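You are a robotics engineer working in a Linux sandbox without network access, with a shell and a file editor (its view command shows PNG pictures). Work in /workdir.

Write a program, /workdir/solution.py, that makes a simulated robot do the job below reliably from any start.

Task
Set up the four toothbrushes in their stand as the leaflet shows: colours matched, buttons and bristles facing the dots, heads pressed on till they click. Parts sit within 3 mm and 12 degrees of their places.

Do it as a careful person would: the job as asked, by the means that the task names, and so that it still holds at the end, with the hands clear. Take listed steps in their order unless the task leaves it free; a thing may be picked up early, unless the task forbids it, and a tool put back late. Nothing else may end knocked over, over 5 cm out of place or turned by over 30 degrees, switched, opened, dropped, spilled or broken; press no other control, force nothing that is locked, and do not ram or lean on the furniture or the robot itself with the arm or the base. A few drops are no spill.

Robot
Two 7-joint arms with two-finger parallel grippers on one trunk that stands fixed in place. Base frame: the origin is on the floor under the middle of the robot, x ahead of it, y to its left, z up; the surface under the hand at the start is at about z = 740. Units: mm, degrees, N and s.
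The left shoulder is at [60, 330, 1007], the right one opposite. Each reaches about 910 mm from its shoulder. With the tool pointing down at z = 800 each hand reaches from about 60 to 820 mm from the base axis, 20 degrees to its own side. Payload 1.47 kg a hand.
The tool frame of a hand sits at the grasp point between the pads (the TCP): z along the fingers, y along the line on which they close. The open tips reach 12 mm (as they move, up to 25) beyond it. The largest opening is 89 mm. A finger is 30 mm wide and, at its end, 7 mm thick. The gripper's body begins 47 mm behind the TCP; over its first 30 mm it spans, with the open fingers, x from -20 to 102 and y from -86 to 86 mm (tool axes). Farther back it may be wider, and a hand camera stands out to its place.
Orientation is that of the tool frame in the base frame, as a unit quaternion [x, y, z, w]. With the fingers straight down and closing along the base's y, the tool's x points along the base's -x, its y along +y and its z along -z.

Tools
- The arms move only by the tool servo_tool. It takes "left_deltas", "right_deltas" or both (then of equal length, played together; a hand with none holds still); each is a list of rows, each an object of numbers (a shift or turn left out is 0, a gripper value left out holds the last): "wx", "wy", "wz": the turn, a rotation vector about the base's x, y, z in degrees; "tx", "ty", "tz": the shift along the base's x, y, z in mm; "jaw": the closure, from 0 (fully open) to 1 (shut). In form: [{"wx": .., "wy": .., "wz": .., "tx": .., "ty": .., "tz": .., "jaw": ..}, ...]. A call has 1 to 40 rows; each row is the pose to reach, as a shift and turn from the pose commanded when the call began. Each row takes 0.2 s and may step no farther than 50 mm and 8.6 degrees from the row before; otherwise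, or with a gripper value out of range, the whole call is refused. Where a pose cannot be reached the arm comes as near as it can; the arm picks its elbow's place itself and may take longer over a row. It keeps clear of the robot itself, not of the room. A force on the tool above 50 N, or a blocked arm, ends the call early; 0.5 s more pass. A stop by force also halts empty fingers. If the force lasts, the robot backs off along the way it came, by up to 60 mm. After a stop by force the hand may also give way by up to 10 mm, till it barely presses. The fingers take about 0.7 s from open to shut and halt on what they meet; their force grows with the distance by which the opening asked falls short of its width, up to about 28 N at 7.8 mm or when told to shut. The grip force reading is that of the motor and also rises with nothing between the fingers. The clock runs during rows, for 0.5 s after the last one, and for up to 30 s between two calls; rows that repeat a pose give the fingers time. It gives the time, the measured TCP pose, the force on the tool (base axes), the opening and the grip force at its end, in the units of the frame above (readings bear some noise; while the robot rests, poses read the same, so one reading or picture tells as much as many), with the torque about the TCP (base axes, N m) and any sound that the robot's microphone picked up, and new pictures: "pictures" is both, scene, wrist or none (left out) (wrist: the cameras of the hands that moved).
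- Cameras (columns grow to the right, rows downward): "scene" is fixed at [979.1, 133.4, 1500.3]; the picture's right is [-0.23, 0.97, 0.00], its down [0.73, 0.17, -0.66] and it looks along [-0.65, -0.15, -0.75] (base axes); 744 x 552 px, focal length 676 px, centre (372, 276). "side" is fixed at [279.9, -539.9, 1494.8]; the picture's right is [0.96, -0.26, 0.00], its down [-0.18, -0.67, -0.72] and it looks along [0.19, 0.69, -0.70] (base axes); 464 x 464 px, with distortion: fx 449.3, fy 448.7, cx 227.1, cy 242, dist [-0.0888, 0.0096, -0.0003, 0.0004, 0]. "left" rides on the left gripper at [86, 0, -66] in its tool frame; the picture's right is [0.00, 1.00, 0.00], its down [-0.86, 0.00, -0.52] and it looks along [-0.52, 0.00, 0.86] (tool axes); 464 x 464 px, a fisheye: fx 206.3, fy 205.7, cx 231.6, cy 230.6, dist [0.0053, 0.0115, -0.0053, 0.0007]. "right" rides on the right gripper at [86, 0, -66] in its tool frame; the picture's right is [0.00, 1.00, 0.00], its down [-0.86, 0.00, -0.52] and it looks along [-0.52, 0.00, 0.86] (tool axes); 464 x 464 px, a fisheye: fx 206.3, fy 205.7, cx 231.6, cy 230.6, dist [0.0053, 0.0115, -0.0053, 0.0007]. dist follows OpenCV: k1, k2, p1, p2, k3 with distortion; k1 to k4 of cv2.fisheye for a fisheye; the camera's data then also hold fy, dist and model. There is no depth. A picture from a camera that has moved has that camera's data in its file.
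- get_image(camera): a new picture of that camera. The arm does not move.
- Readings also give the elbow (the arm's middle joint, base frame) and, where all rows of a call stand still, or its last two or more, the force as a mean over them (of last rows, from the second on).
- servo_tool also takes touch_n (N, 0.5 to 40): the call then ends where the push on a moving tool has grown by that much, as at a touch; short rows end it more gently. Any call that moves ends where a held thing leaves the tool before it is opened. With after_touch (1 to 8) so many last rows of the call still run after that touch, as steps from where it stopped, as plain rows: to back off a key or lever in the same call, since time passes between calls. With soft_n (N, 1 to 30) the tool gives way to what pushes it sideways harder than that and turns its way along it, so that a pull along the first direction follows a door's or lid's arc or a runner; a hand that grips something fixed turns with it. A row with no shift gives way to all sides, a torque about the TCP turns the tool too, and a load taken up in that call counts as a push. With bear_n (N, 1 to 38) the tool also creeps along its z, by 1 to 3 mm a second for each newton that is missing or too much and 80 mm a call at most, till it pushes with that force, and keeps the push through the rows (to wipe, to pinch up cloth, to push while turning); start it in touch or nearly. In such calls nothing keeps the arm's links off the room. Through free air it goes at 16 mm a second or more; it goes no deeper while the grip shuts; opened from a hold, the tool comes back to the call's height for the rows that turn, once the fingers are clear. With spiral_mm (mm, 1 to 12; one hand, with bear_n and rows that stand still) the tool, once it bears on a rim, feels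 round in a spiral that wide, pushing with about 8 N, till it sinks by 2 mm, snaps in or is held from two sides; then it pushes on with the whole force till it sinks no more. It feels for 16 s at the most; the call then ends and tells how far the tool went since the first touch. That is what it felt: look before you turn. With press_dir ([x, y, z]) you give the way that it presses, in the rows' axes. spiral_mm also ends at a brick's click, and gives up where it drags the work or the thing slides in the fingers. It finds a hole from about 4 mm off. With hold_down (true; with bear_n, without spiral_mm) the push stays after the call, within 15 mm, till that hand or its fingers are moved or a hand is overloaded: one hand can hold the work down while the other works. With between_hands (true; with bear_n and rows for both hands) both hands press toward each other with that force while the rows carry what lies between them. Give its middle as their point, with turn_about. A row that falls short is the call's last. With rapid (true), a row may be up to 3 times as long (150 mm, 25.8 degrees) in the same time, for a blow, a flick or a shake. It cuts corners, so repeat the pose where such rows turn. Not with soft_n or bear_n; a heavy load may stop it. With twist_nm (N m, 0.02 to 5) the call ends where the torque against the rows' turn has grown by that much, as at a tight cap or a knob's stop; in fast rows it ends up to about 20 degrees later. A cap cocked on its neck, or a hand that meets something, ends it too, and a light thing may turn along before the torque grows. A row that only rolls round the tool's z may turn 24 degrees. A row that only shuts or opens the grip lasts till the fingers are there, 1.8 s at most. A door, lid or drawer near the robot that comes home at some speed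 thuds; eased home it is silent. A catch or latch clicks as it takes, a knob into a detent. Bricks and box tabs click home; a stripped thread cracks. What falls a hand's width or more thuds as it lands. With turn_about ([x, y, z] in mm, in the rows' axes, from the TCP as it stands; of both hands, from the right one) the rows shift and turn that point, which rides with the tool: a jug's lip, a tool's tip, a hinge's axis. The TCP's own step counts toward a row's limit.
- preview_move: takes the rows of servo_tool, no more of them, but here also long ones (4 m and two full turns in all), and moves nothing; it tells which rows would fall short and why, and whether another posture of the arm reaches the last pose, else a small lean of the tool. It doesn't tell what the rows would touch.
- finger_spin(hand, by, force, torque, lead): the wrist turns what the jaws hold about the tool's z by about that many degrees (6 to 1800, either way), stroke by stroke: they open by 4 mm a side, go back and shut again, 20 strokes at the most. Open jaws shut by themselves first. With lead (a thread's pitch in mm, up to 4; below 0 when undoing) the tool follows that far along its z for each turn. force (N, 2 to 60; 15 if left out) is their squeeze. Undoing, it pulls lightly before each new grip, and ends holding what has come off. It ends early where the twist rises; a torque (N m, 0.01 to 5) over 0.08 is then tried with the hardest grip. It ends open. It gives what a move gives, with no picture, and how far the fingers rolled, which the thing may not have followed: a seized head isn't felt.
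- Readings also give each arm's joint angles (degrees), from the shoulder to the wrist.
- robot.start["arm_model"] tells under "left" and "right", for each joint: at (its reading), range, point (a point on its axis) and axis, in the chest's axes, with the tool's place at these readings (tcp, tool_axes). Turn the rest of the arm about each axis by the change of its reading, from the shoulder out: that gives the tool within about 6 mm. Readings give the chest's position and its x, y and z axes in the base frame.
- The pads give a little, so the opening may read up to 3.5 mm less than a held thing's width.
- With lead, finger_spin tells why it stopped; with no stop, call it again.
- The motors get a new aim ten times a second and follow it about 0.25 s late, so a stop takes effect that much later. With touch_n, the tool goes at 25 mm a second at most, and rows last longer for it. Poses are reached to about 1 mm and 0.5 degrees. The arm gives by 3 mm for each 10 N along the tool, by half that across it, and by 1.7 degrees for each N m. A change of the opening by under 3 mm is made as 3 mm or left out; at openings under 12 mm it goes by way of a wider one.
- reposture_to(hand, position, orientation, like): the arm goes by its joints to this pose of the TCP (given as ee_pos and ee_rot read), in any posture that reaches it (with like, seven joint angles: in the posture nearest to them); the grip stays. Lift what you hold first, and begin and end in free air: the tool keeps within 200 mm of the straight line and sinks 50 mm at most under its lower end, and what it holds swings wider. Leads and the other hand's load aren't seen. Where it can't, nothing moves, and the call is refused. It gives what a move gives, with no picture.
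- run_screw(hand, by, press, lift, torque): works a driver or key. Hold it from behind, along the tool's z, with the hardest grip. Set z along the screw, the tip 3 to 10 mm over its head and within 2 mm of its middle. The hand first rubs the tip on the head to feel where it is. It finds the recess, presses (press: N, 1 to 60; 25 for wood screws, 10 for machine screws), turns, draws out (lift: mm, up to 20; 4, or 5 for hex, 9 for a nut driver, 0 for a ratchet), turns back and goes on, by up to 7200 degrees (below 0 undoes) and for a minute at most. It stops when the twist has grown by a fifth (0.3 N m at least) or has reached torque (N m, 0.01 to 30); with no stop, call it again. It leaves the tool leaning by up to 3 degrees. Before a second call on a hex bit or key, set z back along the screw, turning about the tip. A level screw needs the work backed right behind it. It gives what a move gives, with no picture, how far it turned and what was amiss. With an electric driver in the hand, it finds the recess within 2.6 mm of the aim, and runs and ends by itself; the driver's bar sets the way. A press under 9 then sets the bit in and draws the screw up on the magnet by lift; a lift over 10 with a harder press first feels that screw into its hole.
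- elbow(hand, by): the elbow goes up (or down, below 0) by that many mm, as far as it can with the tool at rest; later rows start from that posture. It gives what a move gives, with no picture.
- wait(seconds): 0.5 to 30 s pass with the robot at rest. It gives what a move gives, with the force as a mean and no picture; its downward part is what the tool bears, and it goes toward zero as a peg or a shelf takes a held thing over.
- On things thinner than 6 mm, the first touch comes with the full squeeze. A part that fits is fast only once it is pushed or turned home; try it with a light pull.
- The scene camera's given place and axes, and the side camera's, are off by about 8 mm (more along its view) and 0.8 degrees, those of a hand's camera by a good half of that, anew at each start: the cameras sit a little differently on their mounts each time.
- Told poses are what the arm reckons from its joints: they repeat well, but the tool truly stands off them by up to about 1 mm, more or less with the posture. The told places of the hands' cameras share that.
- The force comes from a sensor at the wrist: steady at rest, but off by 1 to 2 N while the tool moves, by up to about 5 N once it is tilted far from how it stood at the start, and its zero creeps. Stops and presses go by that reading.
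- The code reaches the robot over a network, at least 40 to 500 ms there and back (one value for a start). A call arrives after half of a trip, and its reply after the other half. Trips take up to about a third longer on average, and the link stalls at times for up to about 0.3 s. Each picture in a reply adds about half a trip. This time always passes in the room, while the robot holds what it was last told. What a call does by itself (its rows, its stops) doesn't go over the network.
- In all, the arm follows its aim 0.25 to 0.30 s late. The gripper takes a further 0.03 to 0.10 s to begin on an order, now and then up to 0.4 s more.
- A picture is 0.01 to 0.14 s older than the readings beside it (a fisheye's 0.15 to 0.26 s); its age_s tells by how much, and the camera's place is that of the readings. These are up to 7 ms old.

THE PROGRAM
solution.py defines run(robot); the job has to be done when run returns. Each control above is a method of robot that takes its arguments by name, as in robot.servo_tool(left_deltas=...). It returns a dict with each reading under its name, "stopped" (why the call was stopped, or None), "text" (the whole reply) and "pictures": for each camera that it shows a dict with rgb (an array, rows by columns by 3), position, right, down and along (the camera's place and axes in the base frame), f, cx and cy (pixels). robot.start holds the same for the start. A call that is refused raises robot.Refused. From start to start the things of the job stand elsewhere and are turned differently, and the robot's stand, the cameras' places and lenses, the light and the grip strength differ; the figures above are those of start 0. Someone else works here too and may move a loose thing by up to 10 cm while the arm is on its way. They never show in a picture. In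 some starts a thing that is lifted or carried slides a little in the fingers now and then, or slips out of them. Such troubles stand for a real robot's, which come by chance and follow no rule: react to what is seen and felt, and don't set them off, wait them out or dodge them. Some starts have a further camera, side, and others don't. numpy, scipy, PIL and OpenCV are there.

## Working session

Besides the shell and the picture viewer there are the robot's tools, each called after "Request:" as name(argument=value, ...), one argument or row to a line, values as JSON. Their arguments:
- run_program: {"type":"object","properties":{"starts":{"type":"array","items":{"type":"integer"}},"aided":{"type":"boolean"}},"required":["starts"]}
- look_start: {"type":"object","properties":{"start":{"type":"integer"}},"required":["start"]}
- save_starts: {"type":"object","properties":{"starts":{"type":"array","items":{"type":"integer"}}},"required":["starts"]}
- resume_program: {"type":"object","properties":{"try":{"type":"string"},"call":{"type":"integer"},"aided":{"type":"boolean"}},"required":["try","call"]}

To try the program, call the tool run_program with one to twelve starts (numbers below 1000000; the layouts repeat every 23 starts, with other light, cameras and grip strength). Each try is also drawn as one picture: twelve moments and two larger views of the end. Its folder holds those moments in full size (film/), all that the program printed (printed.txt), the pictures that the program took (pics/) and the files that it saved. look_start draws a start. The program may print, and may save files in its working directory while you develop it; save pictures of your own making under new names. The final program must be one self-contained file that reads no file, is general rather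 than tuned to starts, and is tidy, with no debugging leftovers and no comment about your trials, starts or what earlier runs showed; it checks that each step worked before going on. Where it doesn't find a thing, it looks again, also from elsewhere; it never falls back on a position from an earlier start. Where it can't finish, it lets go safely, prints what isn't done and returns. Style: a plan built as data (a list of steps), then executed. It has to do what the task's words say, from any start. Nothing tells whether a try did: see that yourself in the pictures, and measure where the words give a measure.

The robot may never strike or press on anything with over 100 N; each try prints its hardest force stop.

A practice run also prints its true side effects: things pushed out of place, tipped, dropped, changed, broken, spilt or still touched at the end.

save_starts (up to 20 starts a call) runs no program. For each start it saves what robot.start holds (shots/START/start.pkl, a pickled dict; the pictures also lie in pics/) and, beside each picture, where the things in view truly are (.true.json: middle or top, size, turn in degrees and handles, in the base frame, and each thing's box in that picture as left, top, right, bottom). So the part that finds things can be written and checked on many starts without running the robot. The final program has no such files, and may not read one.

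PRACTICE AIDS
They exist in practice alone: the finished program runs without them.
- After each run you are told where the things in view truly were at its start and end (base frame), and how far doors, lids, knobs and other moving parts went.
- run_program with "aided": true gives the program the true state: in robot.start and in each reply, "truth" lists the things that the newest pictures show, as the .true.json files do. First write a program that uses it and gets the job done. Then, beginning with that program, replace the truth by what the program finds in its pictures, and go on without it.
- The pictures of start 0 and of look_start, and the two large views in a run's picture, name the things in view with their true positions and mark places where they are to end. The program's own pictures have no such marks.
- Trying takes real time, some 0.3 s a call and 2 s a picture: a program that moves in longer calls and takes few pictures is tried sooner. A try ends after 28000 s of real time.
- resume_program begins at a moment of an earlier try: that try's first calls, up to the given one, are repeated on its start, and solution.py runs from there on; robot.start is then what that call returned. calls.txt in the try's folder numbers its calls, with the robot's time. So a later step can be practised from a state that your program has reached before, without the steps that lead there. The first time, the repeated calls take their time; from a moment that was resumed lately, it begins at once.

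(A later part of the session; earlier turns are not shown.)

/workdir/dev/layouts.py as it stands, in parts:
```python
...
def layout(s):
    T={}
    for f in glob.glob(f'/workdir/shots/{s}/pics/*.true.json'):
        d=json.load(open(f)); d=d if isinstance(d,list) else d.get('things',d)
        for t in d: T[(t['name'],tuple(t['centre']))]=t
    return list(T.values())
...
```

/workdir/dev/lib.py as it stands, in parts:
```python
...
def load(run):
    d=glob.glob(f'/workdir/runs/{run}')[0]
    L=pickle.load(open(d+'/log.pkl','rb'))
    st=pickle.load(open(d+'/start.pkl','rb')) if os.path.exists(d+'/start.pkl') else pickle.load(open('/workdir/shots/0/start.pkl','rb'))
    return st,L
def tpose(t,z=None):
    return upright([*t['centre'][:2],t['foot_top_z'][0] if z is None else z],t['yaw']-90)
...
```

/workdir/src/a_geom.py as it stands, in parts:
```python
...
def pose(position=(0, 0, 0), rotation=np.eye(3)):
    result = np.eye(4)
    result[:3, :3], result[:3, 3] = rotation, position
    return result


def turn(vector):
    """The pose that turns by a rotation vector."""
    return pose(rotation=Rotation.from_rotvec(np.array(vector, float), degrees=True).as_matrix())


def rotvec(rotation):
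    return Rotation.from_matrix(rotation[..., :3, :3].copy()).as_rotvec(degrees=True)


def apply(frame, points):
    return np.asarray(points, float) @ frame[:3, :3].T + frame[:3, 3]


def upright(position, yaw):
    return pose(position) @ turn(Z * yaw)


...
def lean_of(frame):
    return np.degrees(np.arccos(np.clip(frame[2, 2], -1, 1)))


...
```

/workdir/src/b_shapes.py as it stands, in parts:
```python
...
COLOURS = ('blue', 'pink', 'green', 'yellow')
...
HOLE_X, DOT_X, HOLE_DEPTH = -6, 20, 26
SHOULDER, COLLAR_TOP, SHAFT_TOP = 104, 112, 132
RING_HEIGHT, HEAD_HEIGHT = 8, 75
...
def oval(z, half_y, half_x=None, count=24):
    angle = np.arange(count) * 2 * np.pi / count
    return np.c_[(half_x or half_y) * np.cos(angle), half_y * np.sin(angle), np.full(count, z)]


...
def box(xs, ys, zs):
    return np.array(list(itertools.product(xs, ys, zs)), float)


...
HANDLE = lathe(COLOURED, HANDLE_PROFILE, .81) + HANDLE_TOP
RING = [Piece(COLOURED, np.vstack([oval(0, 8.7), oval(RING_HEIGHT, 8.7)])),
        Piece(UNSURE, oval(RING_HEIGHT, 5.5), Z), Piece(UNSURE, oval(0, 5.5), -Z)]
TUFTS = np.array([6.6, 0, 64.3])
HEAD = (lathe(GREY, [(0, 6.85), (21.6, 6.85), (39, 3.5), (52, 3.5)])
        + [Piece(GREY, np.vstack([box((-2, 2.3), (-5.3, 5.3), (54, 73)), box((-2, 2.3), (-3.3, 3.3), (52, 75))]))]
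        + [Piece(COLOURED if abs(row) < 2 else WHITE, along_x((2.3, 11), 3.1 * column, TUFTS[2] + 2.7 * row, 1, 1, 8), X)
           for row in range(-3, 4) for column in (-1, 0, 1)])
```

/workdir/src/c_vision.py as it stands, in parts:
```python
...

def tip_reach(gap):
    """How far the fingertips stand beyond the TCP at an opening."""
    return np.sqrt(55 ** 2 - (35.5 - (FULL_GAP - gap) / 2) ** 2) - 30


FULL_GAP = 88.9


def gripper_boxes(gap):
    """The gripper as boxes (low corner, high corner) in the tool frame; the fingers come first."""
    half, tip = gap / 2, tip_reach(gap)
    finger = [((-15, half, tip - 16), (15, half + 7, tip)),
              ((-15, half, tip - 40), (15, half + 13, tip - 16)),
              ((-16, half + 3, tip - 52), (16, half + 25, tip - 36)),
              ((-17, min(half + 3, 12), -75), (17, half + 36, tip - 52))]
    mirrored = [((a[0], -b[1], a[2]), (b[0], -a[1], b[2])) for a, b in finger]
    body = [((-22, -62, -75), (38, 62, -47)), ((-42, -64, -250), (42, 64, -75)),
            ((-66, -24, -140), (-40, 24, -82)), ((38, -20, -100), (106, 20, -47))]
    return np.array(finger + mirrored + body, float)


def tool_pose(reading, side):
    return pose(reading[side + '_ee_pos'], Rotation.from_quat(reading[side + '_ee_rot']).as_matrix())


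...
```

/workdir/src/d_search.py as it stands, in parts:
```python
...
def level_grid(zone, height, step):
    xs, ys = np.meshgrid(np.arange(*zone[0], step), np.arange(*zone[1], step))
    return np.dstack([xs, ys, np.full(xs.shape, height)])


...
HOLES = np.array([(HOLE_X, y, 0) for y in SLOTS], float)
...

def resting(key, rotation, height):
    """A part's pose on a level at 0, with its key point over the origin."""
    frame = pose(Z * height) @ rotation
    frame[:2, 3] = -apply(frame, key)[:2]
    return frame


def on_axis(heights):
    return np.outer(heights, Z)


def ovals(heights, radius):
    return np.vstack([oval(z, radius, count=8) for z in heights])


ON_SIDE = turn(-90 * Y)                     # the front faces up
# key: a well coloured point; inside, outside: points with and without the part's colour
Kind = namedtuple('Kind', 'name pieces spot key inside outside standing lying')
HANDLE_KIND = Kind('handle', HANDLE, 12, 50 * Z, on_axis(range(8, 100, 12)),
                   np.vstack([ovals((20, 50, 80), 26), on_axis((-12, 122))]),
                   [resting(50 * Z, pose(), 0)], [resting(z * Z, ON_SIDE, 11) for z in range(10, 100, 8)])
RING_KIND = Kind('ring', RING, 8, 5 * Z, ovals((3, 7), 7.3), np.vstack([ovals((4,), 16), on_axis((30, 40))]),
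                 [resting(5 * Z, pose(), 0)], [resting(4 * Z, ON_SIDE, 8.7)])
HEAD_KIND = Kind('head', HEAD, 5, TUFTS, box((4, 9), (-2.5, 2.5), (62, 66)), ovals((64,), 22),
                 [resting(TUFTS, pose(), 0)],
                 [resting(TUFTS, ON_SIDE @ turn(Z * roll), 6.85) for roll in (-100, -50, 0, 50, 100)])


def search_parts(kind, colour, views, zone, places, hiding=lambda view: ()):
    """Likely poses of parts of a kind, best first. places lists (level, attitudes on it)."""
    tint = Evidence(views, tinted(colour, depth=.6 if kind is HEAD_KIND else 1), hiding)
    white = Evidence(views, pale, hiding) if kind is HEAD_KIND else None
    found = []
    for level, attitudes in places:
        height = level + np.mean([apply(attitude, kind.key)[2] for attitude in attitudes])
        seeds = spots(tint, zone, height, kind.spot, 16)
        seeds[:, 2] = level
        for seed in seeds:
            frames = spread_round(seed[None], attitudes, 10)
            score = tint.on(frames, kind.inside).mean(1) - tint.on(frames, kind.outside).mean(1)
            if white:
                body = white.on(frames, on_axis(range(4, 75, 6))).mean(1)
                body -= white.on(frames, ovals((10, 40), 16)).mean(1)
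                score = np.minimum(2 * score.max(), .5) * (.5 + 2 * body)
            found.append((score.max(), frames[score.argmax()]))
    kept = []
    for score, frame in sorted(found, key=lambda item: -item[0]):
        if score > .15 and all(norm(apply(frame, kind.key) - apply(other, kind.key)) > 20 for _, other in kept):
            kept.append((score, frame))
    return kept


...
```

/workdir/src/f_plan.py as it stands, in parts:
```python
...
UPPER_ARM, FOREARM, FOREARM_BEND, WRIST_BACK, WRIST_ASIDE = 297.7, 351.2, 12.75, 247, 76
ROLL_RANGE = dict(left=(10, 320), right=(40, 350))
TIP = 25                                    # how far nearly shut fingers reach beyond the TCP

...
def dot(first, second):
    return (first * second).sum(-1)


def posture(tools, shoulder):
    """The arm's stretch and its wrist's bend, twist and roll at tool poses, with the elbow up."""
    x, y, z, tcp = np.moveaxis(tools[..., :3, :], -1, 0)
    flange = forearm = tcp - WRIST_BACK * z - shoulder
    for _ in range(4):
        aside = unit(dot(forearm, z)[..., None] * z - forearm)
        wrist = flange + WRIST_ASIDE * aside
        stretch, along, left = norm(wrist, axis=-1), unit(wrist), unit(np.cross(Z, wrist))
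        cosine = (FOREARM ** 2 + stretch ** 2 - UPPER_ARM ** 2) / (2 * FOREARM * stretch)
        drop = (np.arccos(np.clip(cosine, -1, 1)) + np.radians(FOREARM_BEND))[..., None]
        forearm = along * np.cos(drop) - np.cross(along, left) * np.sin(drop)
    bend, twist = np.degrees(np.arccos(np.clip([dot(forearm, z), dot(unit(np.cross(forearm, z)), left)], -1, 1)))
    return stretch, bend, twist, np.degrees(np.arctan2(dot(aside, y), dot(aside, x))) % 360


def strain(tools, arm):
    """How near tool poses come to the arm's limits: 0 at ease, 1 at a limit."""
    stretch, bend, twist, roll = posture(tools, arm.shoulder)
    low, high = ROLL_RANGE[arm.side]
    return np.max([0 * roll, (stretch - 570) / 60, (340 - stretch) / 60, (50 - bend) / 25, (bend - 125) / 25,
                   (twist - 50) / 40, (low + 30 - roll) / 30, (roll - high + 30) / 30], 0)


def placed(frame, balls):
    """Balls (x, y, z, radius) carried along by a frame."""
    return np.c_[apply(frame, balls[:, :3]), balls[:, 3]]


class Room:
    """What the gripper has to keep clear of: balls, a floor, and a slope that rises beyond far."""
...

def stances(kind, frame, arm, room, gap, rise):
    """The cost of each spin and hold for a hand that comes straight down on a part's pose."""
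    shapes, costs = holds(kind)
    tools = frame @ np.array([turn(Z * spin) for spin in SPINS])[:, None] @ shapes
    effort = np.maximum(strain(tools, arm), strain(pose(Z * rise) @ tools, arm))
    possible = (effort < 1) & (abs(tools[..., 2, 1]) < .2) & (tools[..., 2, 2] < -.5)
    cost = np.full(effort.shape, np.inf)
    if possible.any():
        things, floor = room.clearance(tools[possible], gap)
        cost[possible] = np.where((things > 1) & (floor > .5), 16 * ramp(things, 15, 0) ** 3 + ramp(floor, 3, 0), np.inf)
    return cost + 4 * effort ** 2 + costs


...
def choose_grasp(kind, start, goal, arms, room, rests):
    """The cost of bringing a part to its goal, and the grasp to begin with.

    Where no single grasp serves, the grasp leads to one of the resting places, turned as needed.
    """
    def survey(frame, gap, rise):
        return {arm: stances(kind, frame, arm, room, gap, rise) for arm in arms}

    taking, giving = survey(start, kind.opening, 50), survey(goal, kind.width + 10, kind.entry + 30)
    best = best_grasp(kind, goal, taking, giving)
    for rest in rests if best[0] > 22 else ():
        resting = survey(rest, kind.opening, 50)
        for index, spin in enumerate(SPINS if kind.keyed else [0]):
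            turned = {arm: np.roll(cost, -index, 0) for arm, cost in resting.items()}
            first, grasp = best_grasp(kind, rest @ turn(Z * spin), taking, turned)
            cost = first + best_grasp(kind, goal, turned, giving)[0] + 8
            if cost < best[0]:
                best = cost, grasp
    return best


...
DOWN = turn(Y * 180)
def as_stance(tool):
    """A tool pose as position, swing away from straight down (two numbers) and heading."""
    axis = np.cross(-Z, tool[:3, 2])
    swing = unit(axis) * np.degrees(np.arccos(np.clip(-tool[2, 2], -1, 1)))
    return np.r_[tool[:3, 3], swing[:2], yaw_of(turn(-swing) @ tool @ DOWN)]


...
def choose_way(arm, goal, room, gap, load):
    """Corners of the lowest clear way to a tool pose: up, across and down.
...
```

```bash
cd /workdir && cat > dev/h2.py <<'EOF'
exec(open('dev/lib.py').read())
for s in (1,3):
    st,L=load(f'008_start{s}')
    for h,sg in(('left',1),('right',-1)):
        last=None
        for k,(t,o) in enumerate([('s',st)]+L):
            T=tool_pose(o,h)
            if last is not None and norm(T[:3,3]-last[:3,3])<100 and norm(rotvec(inv(T)@last))<20: continue
            last=T
            p=posture(T,np.array([60,sg*330,1007.])); j=np.array(o[h+'_joint angles'])
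            print(s,h[0],k,T[:3,3].round(),as_stance(T)[3:].round(),'model',np.round(p),'j',j.round(),'J7+180',round(j[6]+180))
EOF
python3 dev/h2.py
```

```text
1 l 0 [ 376.  109. 1091.] [ 0. -0.  0.] model [453.  83.   0.  35.] j [  52.  -18.  -14.  115.   -4.   83. -141.] J7+180 39
1 l 1 [ 400.  399. 1050.] [ 0. -0.  0.] model [396.  78.   0. 349.] j [  40.  -36.  -39.  127.  -22.   82. -170.] J7+180 10
1 l 7 [ 644.   68. 1030.] [ 0. -0.  0.] model [625.  88.   0.  24.] j [  40.   40.  -31.   54.   19.   90. -164.] J7+180 16
1 l 8 [620.  20. 960.] [-0.  0. 50.] model [599.  76.   0.  79.] j [  54.   42.  -41.   67.   27.   80. -114.] J7+180 66
1 l 9 [610.   2. 950.] [ -0.   0. 100.] model [595.  74.   0. 131.] j [ 60.  45. -49.  69.  33.  80. -65.] J7+180 115
1 l 10 [612.   6. 950.] [  3. -18.  10.] model [536.  52.  16.  53.] j [  67.   30.  -42.   92.   10.   51. -143.] J7+180 37
1 l 11 [567. 117. 950.] [ 0.  0. 27.] model [511.  65.   0.  50.] j [  61.   22.  -45.   99.   16.   67. -141.] J7+180 39
1 l 14 [568. 117. 850.] [ 0.  0. 27.] model [484.  50.   0.  50.] j [  58.   29.  -41.  106.   23.   54. -146.] J7+180 34
1 l 16 [568. 117. 995.] [ 0.  0. 27.] model [530.  72.   0.  50.] j [  61.   20.  -45.   93.   14.   73. -140.] J7+180 40
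1 l 17 [547.  -4. 994.] [ 0.  0. 27.] model [566.  75.   0.  61.] j [  65.   29.  -42.   81.   19.   77. -130.] J7+180 50
1 l 18 [568. 117. 995.] [ 0.  0. 27.] model [531.  72.   0.  50.] j [  61.   20.  -46.   93.   15.   73. -140.] J7+180 40
1 l 19 [569. 117. 865.] [ 0.  0. 27.] model [487.  52.   0.  50.] j [  59.   28.  -42.  105.   22.   55. -145.] J7+180 35
1 l 23 [399. 400. 960.] [ 0. -0. 60.] model [336.  62.   0.  48.] j [  42.  -36.  -46.  140.  -27.   69. -108.] J7+180 72
1 l 24 [ 400.  400. 1050.] [-0. -0.  0.] model [396.  78.   0. 348.] j [  56.  -45.  -47.  126.  -32.   88. -160.] J7+180 20
1 r 0 [ 400. -233. 1080.] [ 0. -0.  0.] model [424.  82.   0. 344.] j [  77.  -38.  -43.  120.  -25.   89. -139.] J7+180 41
1 r 2 [ 655. -157. 1030.] [-0. -0.  0.] model [607.  85.   0. 344.] j [  41.   36.  -41.   64.   23.   87. -175.] J7+180 5
1 r 3 [652. -89. 959.] [ -0.   0. -50.] model [599.  76.   0. 288.] j [  50.   44.  -46.   67.   30.   81. -123.] J7+180 57
1 r 4 [642. -65. 950.] [  -0.    0. -100.] model [595.  75.   0. 236.] j [ 56.  47. -54.  68.  36.  82. -73.] J7+180 107
1 r 5 [647. -74. 950.] [ -3. -18. -10.] model [530.  49.  14. 316.] j [  64.   31.  -47.   94.   16.   50. -154.] J7+180 26
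1 r 6 [ 400. -400. 1050.] [0. 0. 0.] model [397.  78.   0.  12.] j [  54.  -44.  -47.  126.  -30.   88. -162.] J7+180 18
1 r 25 [ 660. -225. 1050.] [-0.  0.  0.] model [607.  87.   0. 350.] j [ 156.  -41. -119.   63.  -35.   94. -153.] J7+180 27
1 r 26 [ 659. -200.  840.] [-0.  0.  0.] model [544.  56.   0. 348.] j [ 153.  -50. -125.   87.  -43.   66. -144.] J7+180 36
1 r 31 [ 640. -105.  931.] [-0.  0.  0.] model [572.  69.   0. 339.] j [ 163.  -46. -121.   77.  -39.   78. -138.] J7+180 42
1 r 32 [ 660. -225.  931.] [-0.  0.  0.] model [560.  67.   0. 350.] j [ 149.  -44. -120.   82.  -38.   76. -149.] J7+180 31
1 r 33 [ 660. -225.  801.] [0. 0. 0.] model [535.  50.   0. 351.] j [ 150.  -53. -126.   89.  -47.   62. -144.] J7+180 36
1 r 36 [ 660. -225.  940.] [-0.  0.  0.] model [563.  69.   0. 350.] j [ 149.  -43. -120.   81.  -38.   77. -149.] J7+180 31
1 r 37 [ 565. -128.  940.] [ -0.  -0. -23.] model [501.  62.   0. 315.] j [ 148.  -30. -115.  101.  -29.   68. -115.] J7+180 65
1 r 40 [ 564. -127.  795.] [ -0.  -0. -23.] model [468.  42.   0. 315.] j [ 156.  -41. -127.  108.  -42.   52. -108.] J7+180 72
1 r 42 [ 564. -127.  940.] [ -0.  -0. -23.] model [501.  62.   0. 315.] j [ 148.  -30. -115.  101.  -29.   68. -115.] J7+180 65
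1 r 43 [544.  -7. 940.] [ -0.  -0. -23.] model [536.  66.   0. 303.] j [ 169.  -37. -120.   90.  -33.   73. -103.] J7+180 77
1 r 44 [ 564. -127.  940.] [ -0.  -0. -23.] model [501.  62.   0. 315.] j [ 148.  -30. -115.  101.  -29.   68. -115.] J7+180 65
1 r 45 [ 565. -127.  810.] [  0.  -0. -23.] model [470.  44.   0. 315.] j [ 155.  -40. -126.  108.  -40.   54. -109.] J7+180 71
1 r 48 [ 565. -127.  940.] [ -0.  -0. -23.] model [501.  63.   0. 315.] j [ 148.  -30. -115.  101.  -29.   68. -115.] J7+180 65
3 l 0 [ 410.  214. 1069.] [ 0. -0.  0.] model [425.  80.   0.  18.] j [  84.  -37.  -48.  120.  -27.   87. -136.] J7+180 44
3 l 1 [ 400.  399. 1050.] [ 0. -0.  0.] model [397.  78.   0. 349.] j [  68.  -55.  -51.  125.  -40.   96. -152.] J7+180 28
3 l 7 [ 579.  201. 1030.] [-0. -0.  0.] model [532.  76.   0.  14.] j [ 133.  -34.  -98.   91.  -34.   84. -143.] J7+180 37
3 l 8 [629. 112. 960.] [ 0. -0. 50.] model [570.  72.   0.  71.] j [ 162.  -42. -121.   78.  -36.   80.  -89.] J7+180 91
3 l 9 [646.  73. 950.] [  0.   0. 100.] model [596.  75.   0. 124.] j [ 173.  -47. -127.   68.  -36.   82.  -39.] J7+180 141
3 l 10 [609. 101. 950.] [  3. -18.  10.] model [486.  45.  15.  45.] j [ 146.  -36. -106.  103.  -55.   62. -112.] J7+180 68
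3 l 11 [502. 209. 950.] [-0.  0. 22.] model [428.  60.   0.  37.] j [ 110.  -35.  -83.  119.  -37.   71. -115.] J7+180 65
3 l 14 [501. 209. 850.] [-0.  0. 22.] model [393.  44.   0.  37.] j [ 120.  -37.  -98.  126.  -45.   57. -111.] J7+180 69
3 l 16 [502. 209. 995.] [-0.  0. 22.] model [450.  68.   0.  37.] j [ 108.  -33.  -78.  114.  -33.   77. -117.] J7+180 63
3 l 17 [482.  89. 995.] [ 0.  0. 22.] model [473.  68.   0.  52.] j [ 131.  -27.  -89.  108.  -28.   74. -107.] J7+180 73
3 l 18 [502. 209. 995.] [-0.  0. 22.] model [449.  67.   0.  37.] j [ 108.  -32.  -78.  114.  -32.   76. -118.] J7+180 62
3 l 19 [502. 209. 865.] [ 0.  0. 22.] model [397.  46.   0.  37.] j [ 118.  -35.  -97.  125.  -42.   58. -112.] J7+180 68
3 l 23 [399. 400. 959.] [-0. -0. 60.] model [334.  62.   0.  48.] j [ 58. -49. -56. 139. -40.  77. -96.] J7+180 84
3 l 24 [ 400.  400. 1050.] [-0. -0.  0.] model [396.  78.   0. 348.] j [  71.  -59.  -51.  124.  -42.   98. -149.] J7+180 31
3 r 0 [ 481. -115. 1003.] [-0.  0.  0.] model [466.  69.   0. 333.] j [  22.   -0.    5.  112.    0.   69. -153.] J7+180 27
3 r 2 [ 579.  -18. 1030.] [-0.  0.  0.] model [595.  83.   0. 329.] j [  26.   27.    7.   70.   -3.   83. -147.] J7+180 33
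3 r 3 [583.  39. 960.] [  0.   0. -50.] model [598.  76.   0. 275.] j [ 34.  36.   1.  68.  -1.  76. -94.] J7+180 86
3 r 4 [572.  54. 950.] [   0.    0. -100.] model [596.  75.   0. 223.] j [ 42.  36.  -8.  70.   5.  75. -46.] J7+180 134
3 r 5 [572.  54. 950.] [ -3. -18. -10.] model [543.  55.  17. 300.] j [  38.   26.    3.   89.  -19.   55. -119.] J7+180 61
3 r 6 [ 401. -400. 1051.] [ 0. -0. -0.] model [398.  78.   0.  12.] j [  30.  -32.  -32.  127.  -16.   81. -175.] J7+180 5
3 r 25 [ 564. -141. 1051.] [ 0.  0. -0.] model [546.  80.   0. 339.] j [  45.   13.  -28.   88.    6.   80. -164.] J7+180 16
3 r 26 [ 564. -115.  840.] [0. 0. 0.] model [479.  49.   0. 337.] j [  45.   25.  -24.  108.   13.   50. -166.] J7+180 14
3 r 31 [544. -20. 931.] [ 0. -0.  0.] model [527.  64.   0. 327.] j [  51.   23.  -22.   94.   10.   64. -154.] J7+180 26
3 r 32 [ 564. -140.  931.] [0. 0. 0.] model [494.  61.   0. 339.] j [  43.   16.  -25.  104.    8.   61. -165.] J7+180 15
3 r 33 [ 564. -140.  801.] [ 0. -0. -0.] model [464.  42.   0. 340.] j [  41.   28.  -22.  112.   15.   44. -170.] J7+180 10
3 r 36 [ 564. -140.  940.] [0. 0. 0.] model [496.  62.   0. 339.] j [  41.   15.  -23.  103.    7.   62. -164.] J7+180 16
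3 r 37 [477. -35. 940.] [ -0.  -0. -28.] model [470.  60.   0. 297.] j [  53.   10.  -19.  110.    3.   61. -119.] J7+180 61
3 r 40 [477. -35. 795.] [ -0.  -0. -28.] model [436.  39.   0. 297.] j [  53.   23.  -18.  119.   11.   40. -124.] J7+180 56
3 r 42 [477. -34. 940.] [ -0.  -0. -28.] model [470.  60.   0. 297.] j [  55.   10.  -21.  110.    4.   61. -120.] J7+180 60
3 r 43 [456.  86. 940.] [ -0.  -0. -28.] model [529.  65.   0. 286.] j [  62.   22.  -18.   94.    7.   65. -110.] J7+180 70
3 r 44 [476. -34. 940.] [ -0.  -0. -28.] model [470.  60.   0. 297.] j [  55.   10.  -21.  110.    4.   60. -120.] J7+180 60
3 r 45 [477. -35. 810.] [ -0.  -0. -28.] model [437.  41.   0. 297.] j [  55.   22.  -20.  118.   11.   42. -124.] J7+180 56
3 r 48 [477. -35. 940.] [ -0.  -0. -28.] model [470.  60.   0. 297.] j [  54.   10.  -20.  110.    4.   61. -120.] J7+180 60
```

```bash
cd /workdir && python3 - <<'EOF'
import re
p='src/f_plan.py'; s=open(p).read()
s=s.replace("ROLL_RANGE = dict(left=(10, 320), right=(40, 350))\n","")
s=s.replace("""    return stretch, bend, twist, np.degrees(np.arctan2(dot(aside, y), dot(aside, x))) % 360""",
"""    roll = np.degrees(np.arctan2(dot(aside, y) * np.sign(shoulder[1]), dot(aside, x))) % 360
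    return stretch, bend, twist, roll""")
s=s.replace("""    low, high = ROLL_RANGE[arm.side]
""","").replace("(low + 30 - roll) / 30, (roll - high + 30) / 30","(40 - roll) / 30, (roll - 290) / 30")
s=s.replace("def stances(kind, frame, arm, room, gap, rise):","def stances(kind, frame, arm, room, gap):").replace("pose(Z * rise) @ tools","pose(Z * kind.rise) @ tools")
s=s.replace("""    def survey(frame, gap, rise):
        return {arm: stances(kind, frame, arm, room, gap, rise) for arm in arms}

    taking, giving = survey(start, kind.opening, 50), survey(goal, kind.width + 10, kind.entry + 30)""","""    def survey(frame, gap):
        return {arm: stances(kind, frame, arm, room, gap) for arm in arms}

    taking, giving = survey(start, kind.opening), survey(goal, kind.release)""").replace("survey(rest, kind.opening, 50)","survey(rest, kind.opening)")
open(p,'w').write(s)

p='src/b_shapes.py'; s=open(p).read()
s=s.rstrip()+'''


def on_axis(heights):
    return np.outer(heights, Z)


def ovals(heights, radius):
    return np.vstack([oval(z, radius, count=8) for z in heights])


def resting(key, rotation, height):
    """A part's pose on a level at 0, with its key point over the origin."""
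    frame = pose(Z * height) @ rotation
    frame[:2, 3] = -apply(frame, key)[:2]
    return frame


ON_SIDE = turn(-90 * Y)                     # the front faces up


class Part:
    """A part, where it is and which slot it has gone to. The subclasses describe the kinds.

    pieces, balls    its shape for drawing and for keeping clear
    key, spot        a well coloured point, and the radius of the spot that it makes
    inside, outside  points with and without its colour
    lying            how it may lie once it has fallen; perch is its foot's height as supplied
    opening, width, release  the gap of the fingers to take it, round it and to leave it
    edges            heights up its axis at which the fingers may end
    rise             how far over a grasp the hand is clear of it
    seat             the height of its foot over the stand's top, once in place
    lead, rim        how far over the seat it hangs free, and where it may catch
    play             how far off the middle it still goes on
    """
    keyed, spin_step, edge_rise, perch, depth = True, 15, 0, 0, 1

    def __init__(self, colour):
        self.colour, self.pose, self.slot = colour, None, None

    def __str__(self):
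        return f'{self.colour} {type(self).__name__.lower()}'


class Handle(Part):
    pieces, key, spot = HANDLE, 50 * Z, 12
    balls = np.array([(0, 0, z, 14) for z in range(12, 100, 10)] + [(0, 0, 106, 8), (0, 0, 119, 4), (0, 0, 128, 4)])
    inside, outside = on_axis(range(8, 100, 12)), [ovals((20, 50, 80), 26), on_axis((-12, 122))]
    lying = [resting(z * Z, ON_SIDE, 11) for z in range(10, 100, 8)]
    opening, width, release, edges, spin_step, rise = 50, 27, 41, (73,), 180, 75
    seat, lead, rim, play = -HOLE_DEPTH, HOLE_DEPTH, HOLE_DEPTH, 1.5


class Ring(Part):
    pieces, key, spot, depth = RING, 5 * Z, 8, .75
    balls = np.array([(0, 0, 4, 9.5)])
    inside, outside = ovals((3, 7), 7.3), [ovals((4,), 17), on_axis((25, 35, 45))]
    lying, perch = [resting(4 * Z, ON_SIDE, 8.7)], 8
    opening, width, release, edges, edge_rise, rise, keyed = 35, 17.3, 27, (1,), 1 / 16, 58, False
    seat, lead, rim, play = SHOULDER - HOLE_DEPTH, SHAFT_TOP - SHOULDER, RING_HEIGHT, 1.1


class Head(Part):
    pieces, key, spot, depth = HEAD, TUFTS, 5, .5
    balls = np.array([(0, 0, z, 7) for z in (6, 15, 24)] + [(0, 0, z, 5) for z in (33, 41, 49)]
                     + [(4, 0, z, 9) for z in (59, 68)])
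    inside, outside = box((4, 9), (-2.5, 2.5), (62, 66)), [ovals((64,), 22)]
    lying = [resting(TUFTS, ON_SIDE @ turn(Z * roll), 6.85) for roll in (-100, -50, 0, 50, 100)]
    opening, width, release, edges, rise = 35, 13.7, 30, (9, 13, 16), 80
    seat, lead, rim, play = COLLAR_TOP - HOLE_DEPTH, SHAFT_TOP - COLLAR_TOP, SHAFT_TOP - COLLAR_TOP, .7

'''
open(p,'w').write(s)
p='src/d_search.py'; s=open(p).read()
a=s.index("def resting("); b=s.index("def search_parts(")
s=s[:a]+s[b:]
open(p,'w').write(s)
p='src/c_vision.py'; s=open(p).read()
s=s.replace("""def tip_reach(gap):""","""FULL_GAP = 88.9


def tip_reach(gap):""").replace("""

FULL_GAP = 88.9


def gripper_boxes""","""

def gripper_boxes""")
s=s.replace("""    finger = [((-15, half, tip - 16), (15, half + 7, tip)),
              ((-15, half, tip - 40), (15, half + 13, tip - 16)),
              ((-16, half + 3, tip - 52), (16, half + 25, tip - 36)),
              ((-17, min(half + 3, 12), -75), (17, half + 36, tip - 52))]""","""    finger = [((-15, half, tip - 12), (15, half + 7.8, tip)),
              ((-15, half, tip - 40), (15, half + 13.6, tip - 12)),
              ((-16, half + 3, tip - 52), (16, half + 23, tip - 36)),
              ((-17, min(half + 3, 12), -75), (17, half + 34, tip - 52))]""")
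s=s.replace("""    body = [((-22, -62, -75), (38, 62, -47)),""","""    body = [((-17, -half - 52, -75), (17, half + 52, -40)), ((-22, -54, -75), (38, 54, -47)),""").replace("(106, 20, -47))]","(110, 20, -47))]")
open(p,'w').write(s)
EOF
cat > dev/h3.py <<'EOF'
exec(open('dev/lib.py').read())
sys.path.insert(0,'dev'); from layouts import layout
class A:
    def __init__(s,side): s.side=side; s.shoulder=np.array([60,330 if side=='left' else -330,1007.]); s.aim=upright((380,330*np.sign(s.shoulder[1]),1080),45*np.sign(s.shoulder[1]))@DOWN; s.home=s.aim
SB=np.array([(x,y,-4,4) for x in np.linspace(-30,30,6) for y in np.linspace(-100,100,18)])
for s in map(int,sys.argv[1:]) if sys.argv[1:] else range(23):
    t0=time.time(); L=layout(s); arms=[A('left'),A('right')]; parts=[]
    for t in L:
        n=t['name']
        if 'stand' in n: stand=tpose(t,788)
        for w,K in(('handle',Handle),('ring',Ring),('head',Head)):
            if w in n: p=K(n.split()[0]); p.pose=tpose(t); parts.append(p)
    home=np.array([p.pose[:2,3] for p in parts])
    far=max(home[:,0].max(),apply(stand,SB[:,:3])[:,0].max())+35
    def room(but): return Room(np.vstack([placed(stand,SB)]+[placed(p.pose,p.balls) for p in parts if p not in but]),752,far)
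    order=sorted(range(4),key=lambda i:-apply(stand,HOLES[i])[0]); out=f'{s}:'; last=None
    for K in(Handle,Ring,Head):
        for i in order:
            goal=stand@pose(HOLES[i]+Z*K.seat); own=[p for p in parts if p.slot==i]
            for leg in range(3):
                opts=[]
                for p in parts:
                    if type(p) is K and p.slot is None and(K is Head or p.colour==COLOURS[i]):
                        R=room([p]+own); rests=[]
                        if K is not Head:
                            g=level_grid(((380,700),(-200,250)),752,20).reshape(-1,3); B=room([p]).balls
                            d=(norm(g[:,None,:2]-B[:,:2],axis=-1)-B[:,3]).min(1); 
                            from scipy.spatial import Delaunay
                            ok=(d>45)&(Delaunay(home).find_simplex(g[:,:2])>=0); g=g[ok]
                            rests=[pose(q) for q in g[np.argsort(np.maximum(norm(g-arms[0].shoulder,axis=1),norm(g-arms[1].shoulder,axis=1)))[:12:3]]]
                        else: rests=[upright(p.pose[:3,3],0)]
                        opts.append((*choose_grasp(K,p.pose,goal,arms,R,rests),p))
                c,g,p=min(opts,key=lambda o:o[0])
                if g is None: out+=' FAIL'; break
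                a=g.arm
                if last and last is not a: last.aim=last.home
                last=a
                take=p.pose@g.take; give=g.goal@g.give
                f1,w=choose_way(a,pose(Z*K.rise)@take,room([]),K.opening,None); a.aim=pose(Z*30)@take
                up=pose(Z*(K.lead+30))@give
                f2,w2=choose_way(a,up,room([p]),K.width,placed(inv(g.take),p.balls)); a.aim=pose(Z*K.rise)@give
                out+=f' {a.side[0]}{c:.0f}/{180-lean_of(give):.0f}'+(f'!{f1:.0f}' if f1 else '')+(f'?{f2:.0f}' if f2 else '')+('e' if norm(w2[1][3:5]-w2[0][3:5])>1 else '')
                p.pose=g.goal
                if g.goal is goal: p.slot=i; break
                out+='>'
        out+=' |'
    print(out,'%.0fs'%(time.time()-t0),flush=True)
EOF
python3 dev/h3.py
```

```text
0: l1/0 l25/0> l17/24 r19/24 l20/24 | r2/8 l1/0 r1/0 l0/0 | l0/0 l1/0 r1/0 l1/0 | 9s
1: l15/0> r7/16 l27/0e> r16/24 l25/0> r17/24 l17/24 | r6/16 r3/16 r3/8 r1/0 | r6/16 r4/16 r6/16 r2/8 | 8s
2: l5/8 l25/0> r15/24 r18/24 r18/24 | r4/16 r2/8 r0/0 r0/0 | l4/16 r4/8 r4/0 r2/0 | 6s
3: l1/0 l41/0> r33/40 l24/0> r16/24 r20/24 | l0/0 l2/8 l2/8 r0/0 | l1/0 l1/0 l2/8 l1/0 | 8s
4: l0/0 l26/0> l18/24 l25/0> l16/24 l16/24 | r2/8 r1/0 r0/0 r1/0 | l1/0 l2/8 r2/0 r2/8 | 8s
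5: l0/0 l27/0> r19/24 l23/0> r15/24 r17/24 | l5/16 l2/8 r2/8 r0/0 | l1/0 l1/0 l2/8 l1/0 | 8s
6: l2/0 r19/24 l26/0> r18/24 l18/24 | r1/0 r1/0 r2/8 r3/8 | r1/0 l0/0 l1/0 l0/0 | 9s
7: r5/16 r19/24 l25/8> l16/24 l18/24 | r3/8 r4/16 r4/16 r5/16 | r4/16 r6/16 l8/16e l6/8 | 6s
8: r4/8 r20/24 l25/0> l17/24 l20/24 | r1/0 r2/8 r2/8 r4/16 | r2/0 r3/8 l2/8 l3/8e | 7s
9: l0/0 l25/0> r16/24 r21/24e r21/24 | l2/8 l0/0 l1/0 l0/0 | l0/0 l1/0 l1/8 r0/0 | 8s
10: l3/8 l24/0> r16/24 l23/0> r15/24 l23/0> r15/24 | r4/16 r1/8 r1/0 r0/0 | l3/16 r3/8 r5/0 r3/8 | 9s
11: r2/8 l23/0> l15/24 l23/0> l15/24 l15/24 | r1/0 r0/0 r1/0 r0/0 | r2/8 r2/0 l2/8 l2/8 | 8s
12: l0/0 l25/0> r16/24 r19/24 l20/24 | r2/8 l1/0 r1/0 l0/0 | l0/0 l1/0 r1/0 r1/0e | 9s
13: r2/0 l21/24 l15/24 l15/24 | r1/0 r2/8 r1/0 r2/0 | r3/8 l3/8e l2/8 l1/0 | 7s
14: l0/0 l26/0> r18/24 r21/24 l18/24 | r2/8 r2/0 r1/0 r1/0 | l0/0 l0/0 r1/0 r1/0e | 8s
15: r2/0 l24/0> l16/24 l25/0> l17/24 l18/24 | r0/0 r1/0 r1/8 r3/16 | r1/0 r2/8 r2/0 l1/0 | 8s
16: l2/0 r19/24e l24/0> r16/24 l22/24 | r2/8 r0/0 r1/0 r0/0 | l0/0 r2/0 l4/8 r4/8 | 9s
17: l3/8 r19/24 l26/0> r17/24 r24/0> r16/24 | r1/0 r1/0 r2/8 r3/8 | r1/0 l1/0 l1/0 l0/0 | 8s
18: l1/0 l16/24 l15/24 l15/24 | r1/8 l0/0 l2/8 l0/0 | l2/8 l1/0 l3/16 r0/0 | 8s
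19: r3/8 l31/8> l21/32 l22/24 l16/24 | r1/0 r2/8 r2/8 r3/8 | r3/0 r3/8 r5/8 r7/16 | 6s
20: r1/0 FAIL l8/0> r0/0 l16/24 | r1/0 r0/0 r1/0 r0/0 | r2/8 r2/0 r2/8e r2/8 | 7s
21: r1/0 l18/24 l15/24 l15/24 | r1/0 r2/8 r1/0 r1/0 | r2/0 l2/8e l0/0 l1/0 | 7s
22: r5/16 r19/24 l26/8> l16/24 l18/24 | r3/8 r4/16 r4/16 r6/16 | r5/16 r6/16 l6/16e l5/8 | 6s
```

```bash
cd /workdir && python3 - <<'EOF'
p='src/b_shapes.py'; s=open(p).read()
s=s.replace("opening, width, release, edges, spin_step, rise = 50, 27, 41, (73,), 180, 75","opening, width, release, edges, edge_rise, spin_step, rise = 50, 27, 39, (87,), .1, 90, 62")
open(p,'w').write(s)
EOF
python3 dev/h3.py
```

```text
0: l0/0 l0/0 l0/0 l0/0 | r2/8 l1/0 r1/0 l0/0 | l0/0 l1/0 r1/0 l1/0 | 8s
1: r9/24 l8/24 l4/16 l6/0 | r6/16 r3/16 r3/8 r1/0 | r6/16 r4/16 r6/16 r2/8 | 6s
2: r4/16 l7/8 l5/8e l4/0e | r4/16 r2/8 r0/0 r0/0 | l4/16 r4/8 r4/0 r2/0 | 6s
3: l0/0 l0/0 l0/0 l0/0 | l0/0 l2/8 l2/8 r0/0 | l1/0 l1/0 l2/8 l1/0 | 7s
4: l0/0 l1/0 r2/8 r2/0e | r2/8 r1/0 r0/0 r1/0 | l1/0 l2/8 r2/0 r2/8 | 7s
5: l0/0 l0/0 l0/0 l0/0 | l5/16 l2/8 r2/8 r0/0 | l1/0 l1/0 l2/8 l1/0 | 7s
6: l1/0 l0/0 l0/0 l0/0 | r1/0 r1/0 r2/8 r3/8 | r1/0 l0/0 l1/0 l0/0 | 7s
7: r4/16 r11/16 l9/16 l5/8 | r3/8 r4/16 r4/16 r5/16 | r4/16 r6/16 l8/16e l6/8 | 4s
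8: r3/8 l3/8 l2/0 l0/0 | r1/0 r2/8 r2/8 r4/16 | r2/0 r3/8 l2/8 l3/8e | 6s
9: l0/0 l0/0 l0/0 l0/0 | l2/8 l0/0 l1/0 l0/0 | l0/0 l1/0 l1/8 r0/0 | 8s
10: l2/8 l2/0 l1/0 r0/0 | r4/16 r1/8 r1/0 r0/0 | l3/16 r3/8 r5/0 r3/8 | 8s
11: r1/8 l1/8 l0/0 r0/0 | r1/0 r0/0 r1/0 r0/0 | r2/8 r2/0 l2/8 l2/8 | 7s
12: l0/0 l0/0 l0/0 l0/0 | r2/8 l1/0 r1/0 l0/0 | l0/0 l1/0 r1/0 r1/0e | 8s
13: r0/0 l1/8 r0/0 r0/0 | r1/0 r2/8 r1/0 r2/0 | r3/8 l3/8e l2/8 l1/0 | 8s
14: l0/0 l0/0 l0/0 l1/0 | r2/8 r2/0 r1/0 r1/0 | l0/0 l0/0 r1/0 r1/0e | 8s
15: r0/0 l4/16 l2/8 l1/0 | r0/0 r1/0 r1/8 r3/16 | r1/0 r2/8 r2/0 l1/0 | 8s
16: l0/0 l0/0 l0/0e r0/0 | r2/8 r0/0 r1/0 r0/0 | l0/0 r2/0 l4/8 r4/8 | 9s
17: l2/8 l0/0 l0/0 l0/0 | r1/0 r1/0 r2/8 r3/8 | r1/0 l1/0 l1/0 l0/0 | 8s
18: l1/0 l0/0 l0/0 l3/8 | r1/8 l0/0 l2/8 l0/0 | l2/8 l1/0 l3/16 r0/0 | 8s
19: r2/8 r5/16 r10/24 r5/8 | r1/0 r2/8 r2/8 r3/8 | r3/0 r3/8 r5/8 r7/16 | 5s
20: r0/0 r0/0 l3/8 r0/0 | r1/0 r0/0 r1/0 r0/0 | r2/8 r2/0 r2/8e r2/8 | 6s
21: r0/0 l1/0 l0/0 r1/0 | r1/0 r2/8 r1/0 r1/0 | r2/0 l2/8e l0/0 l1/0 | 8s
22: r5/16 l9/24 l9/16 l4/8 | r3/8 r4/16 r4/16 r6/16 | r5/16 r6/16 l6/16e l5/8 | 5s
```

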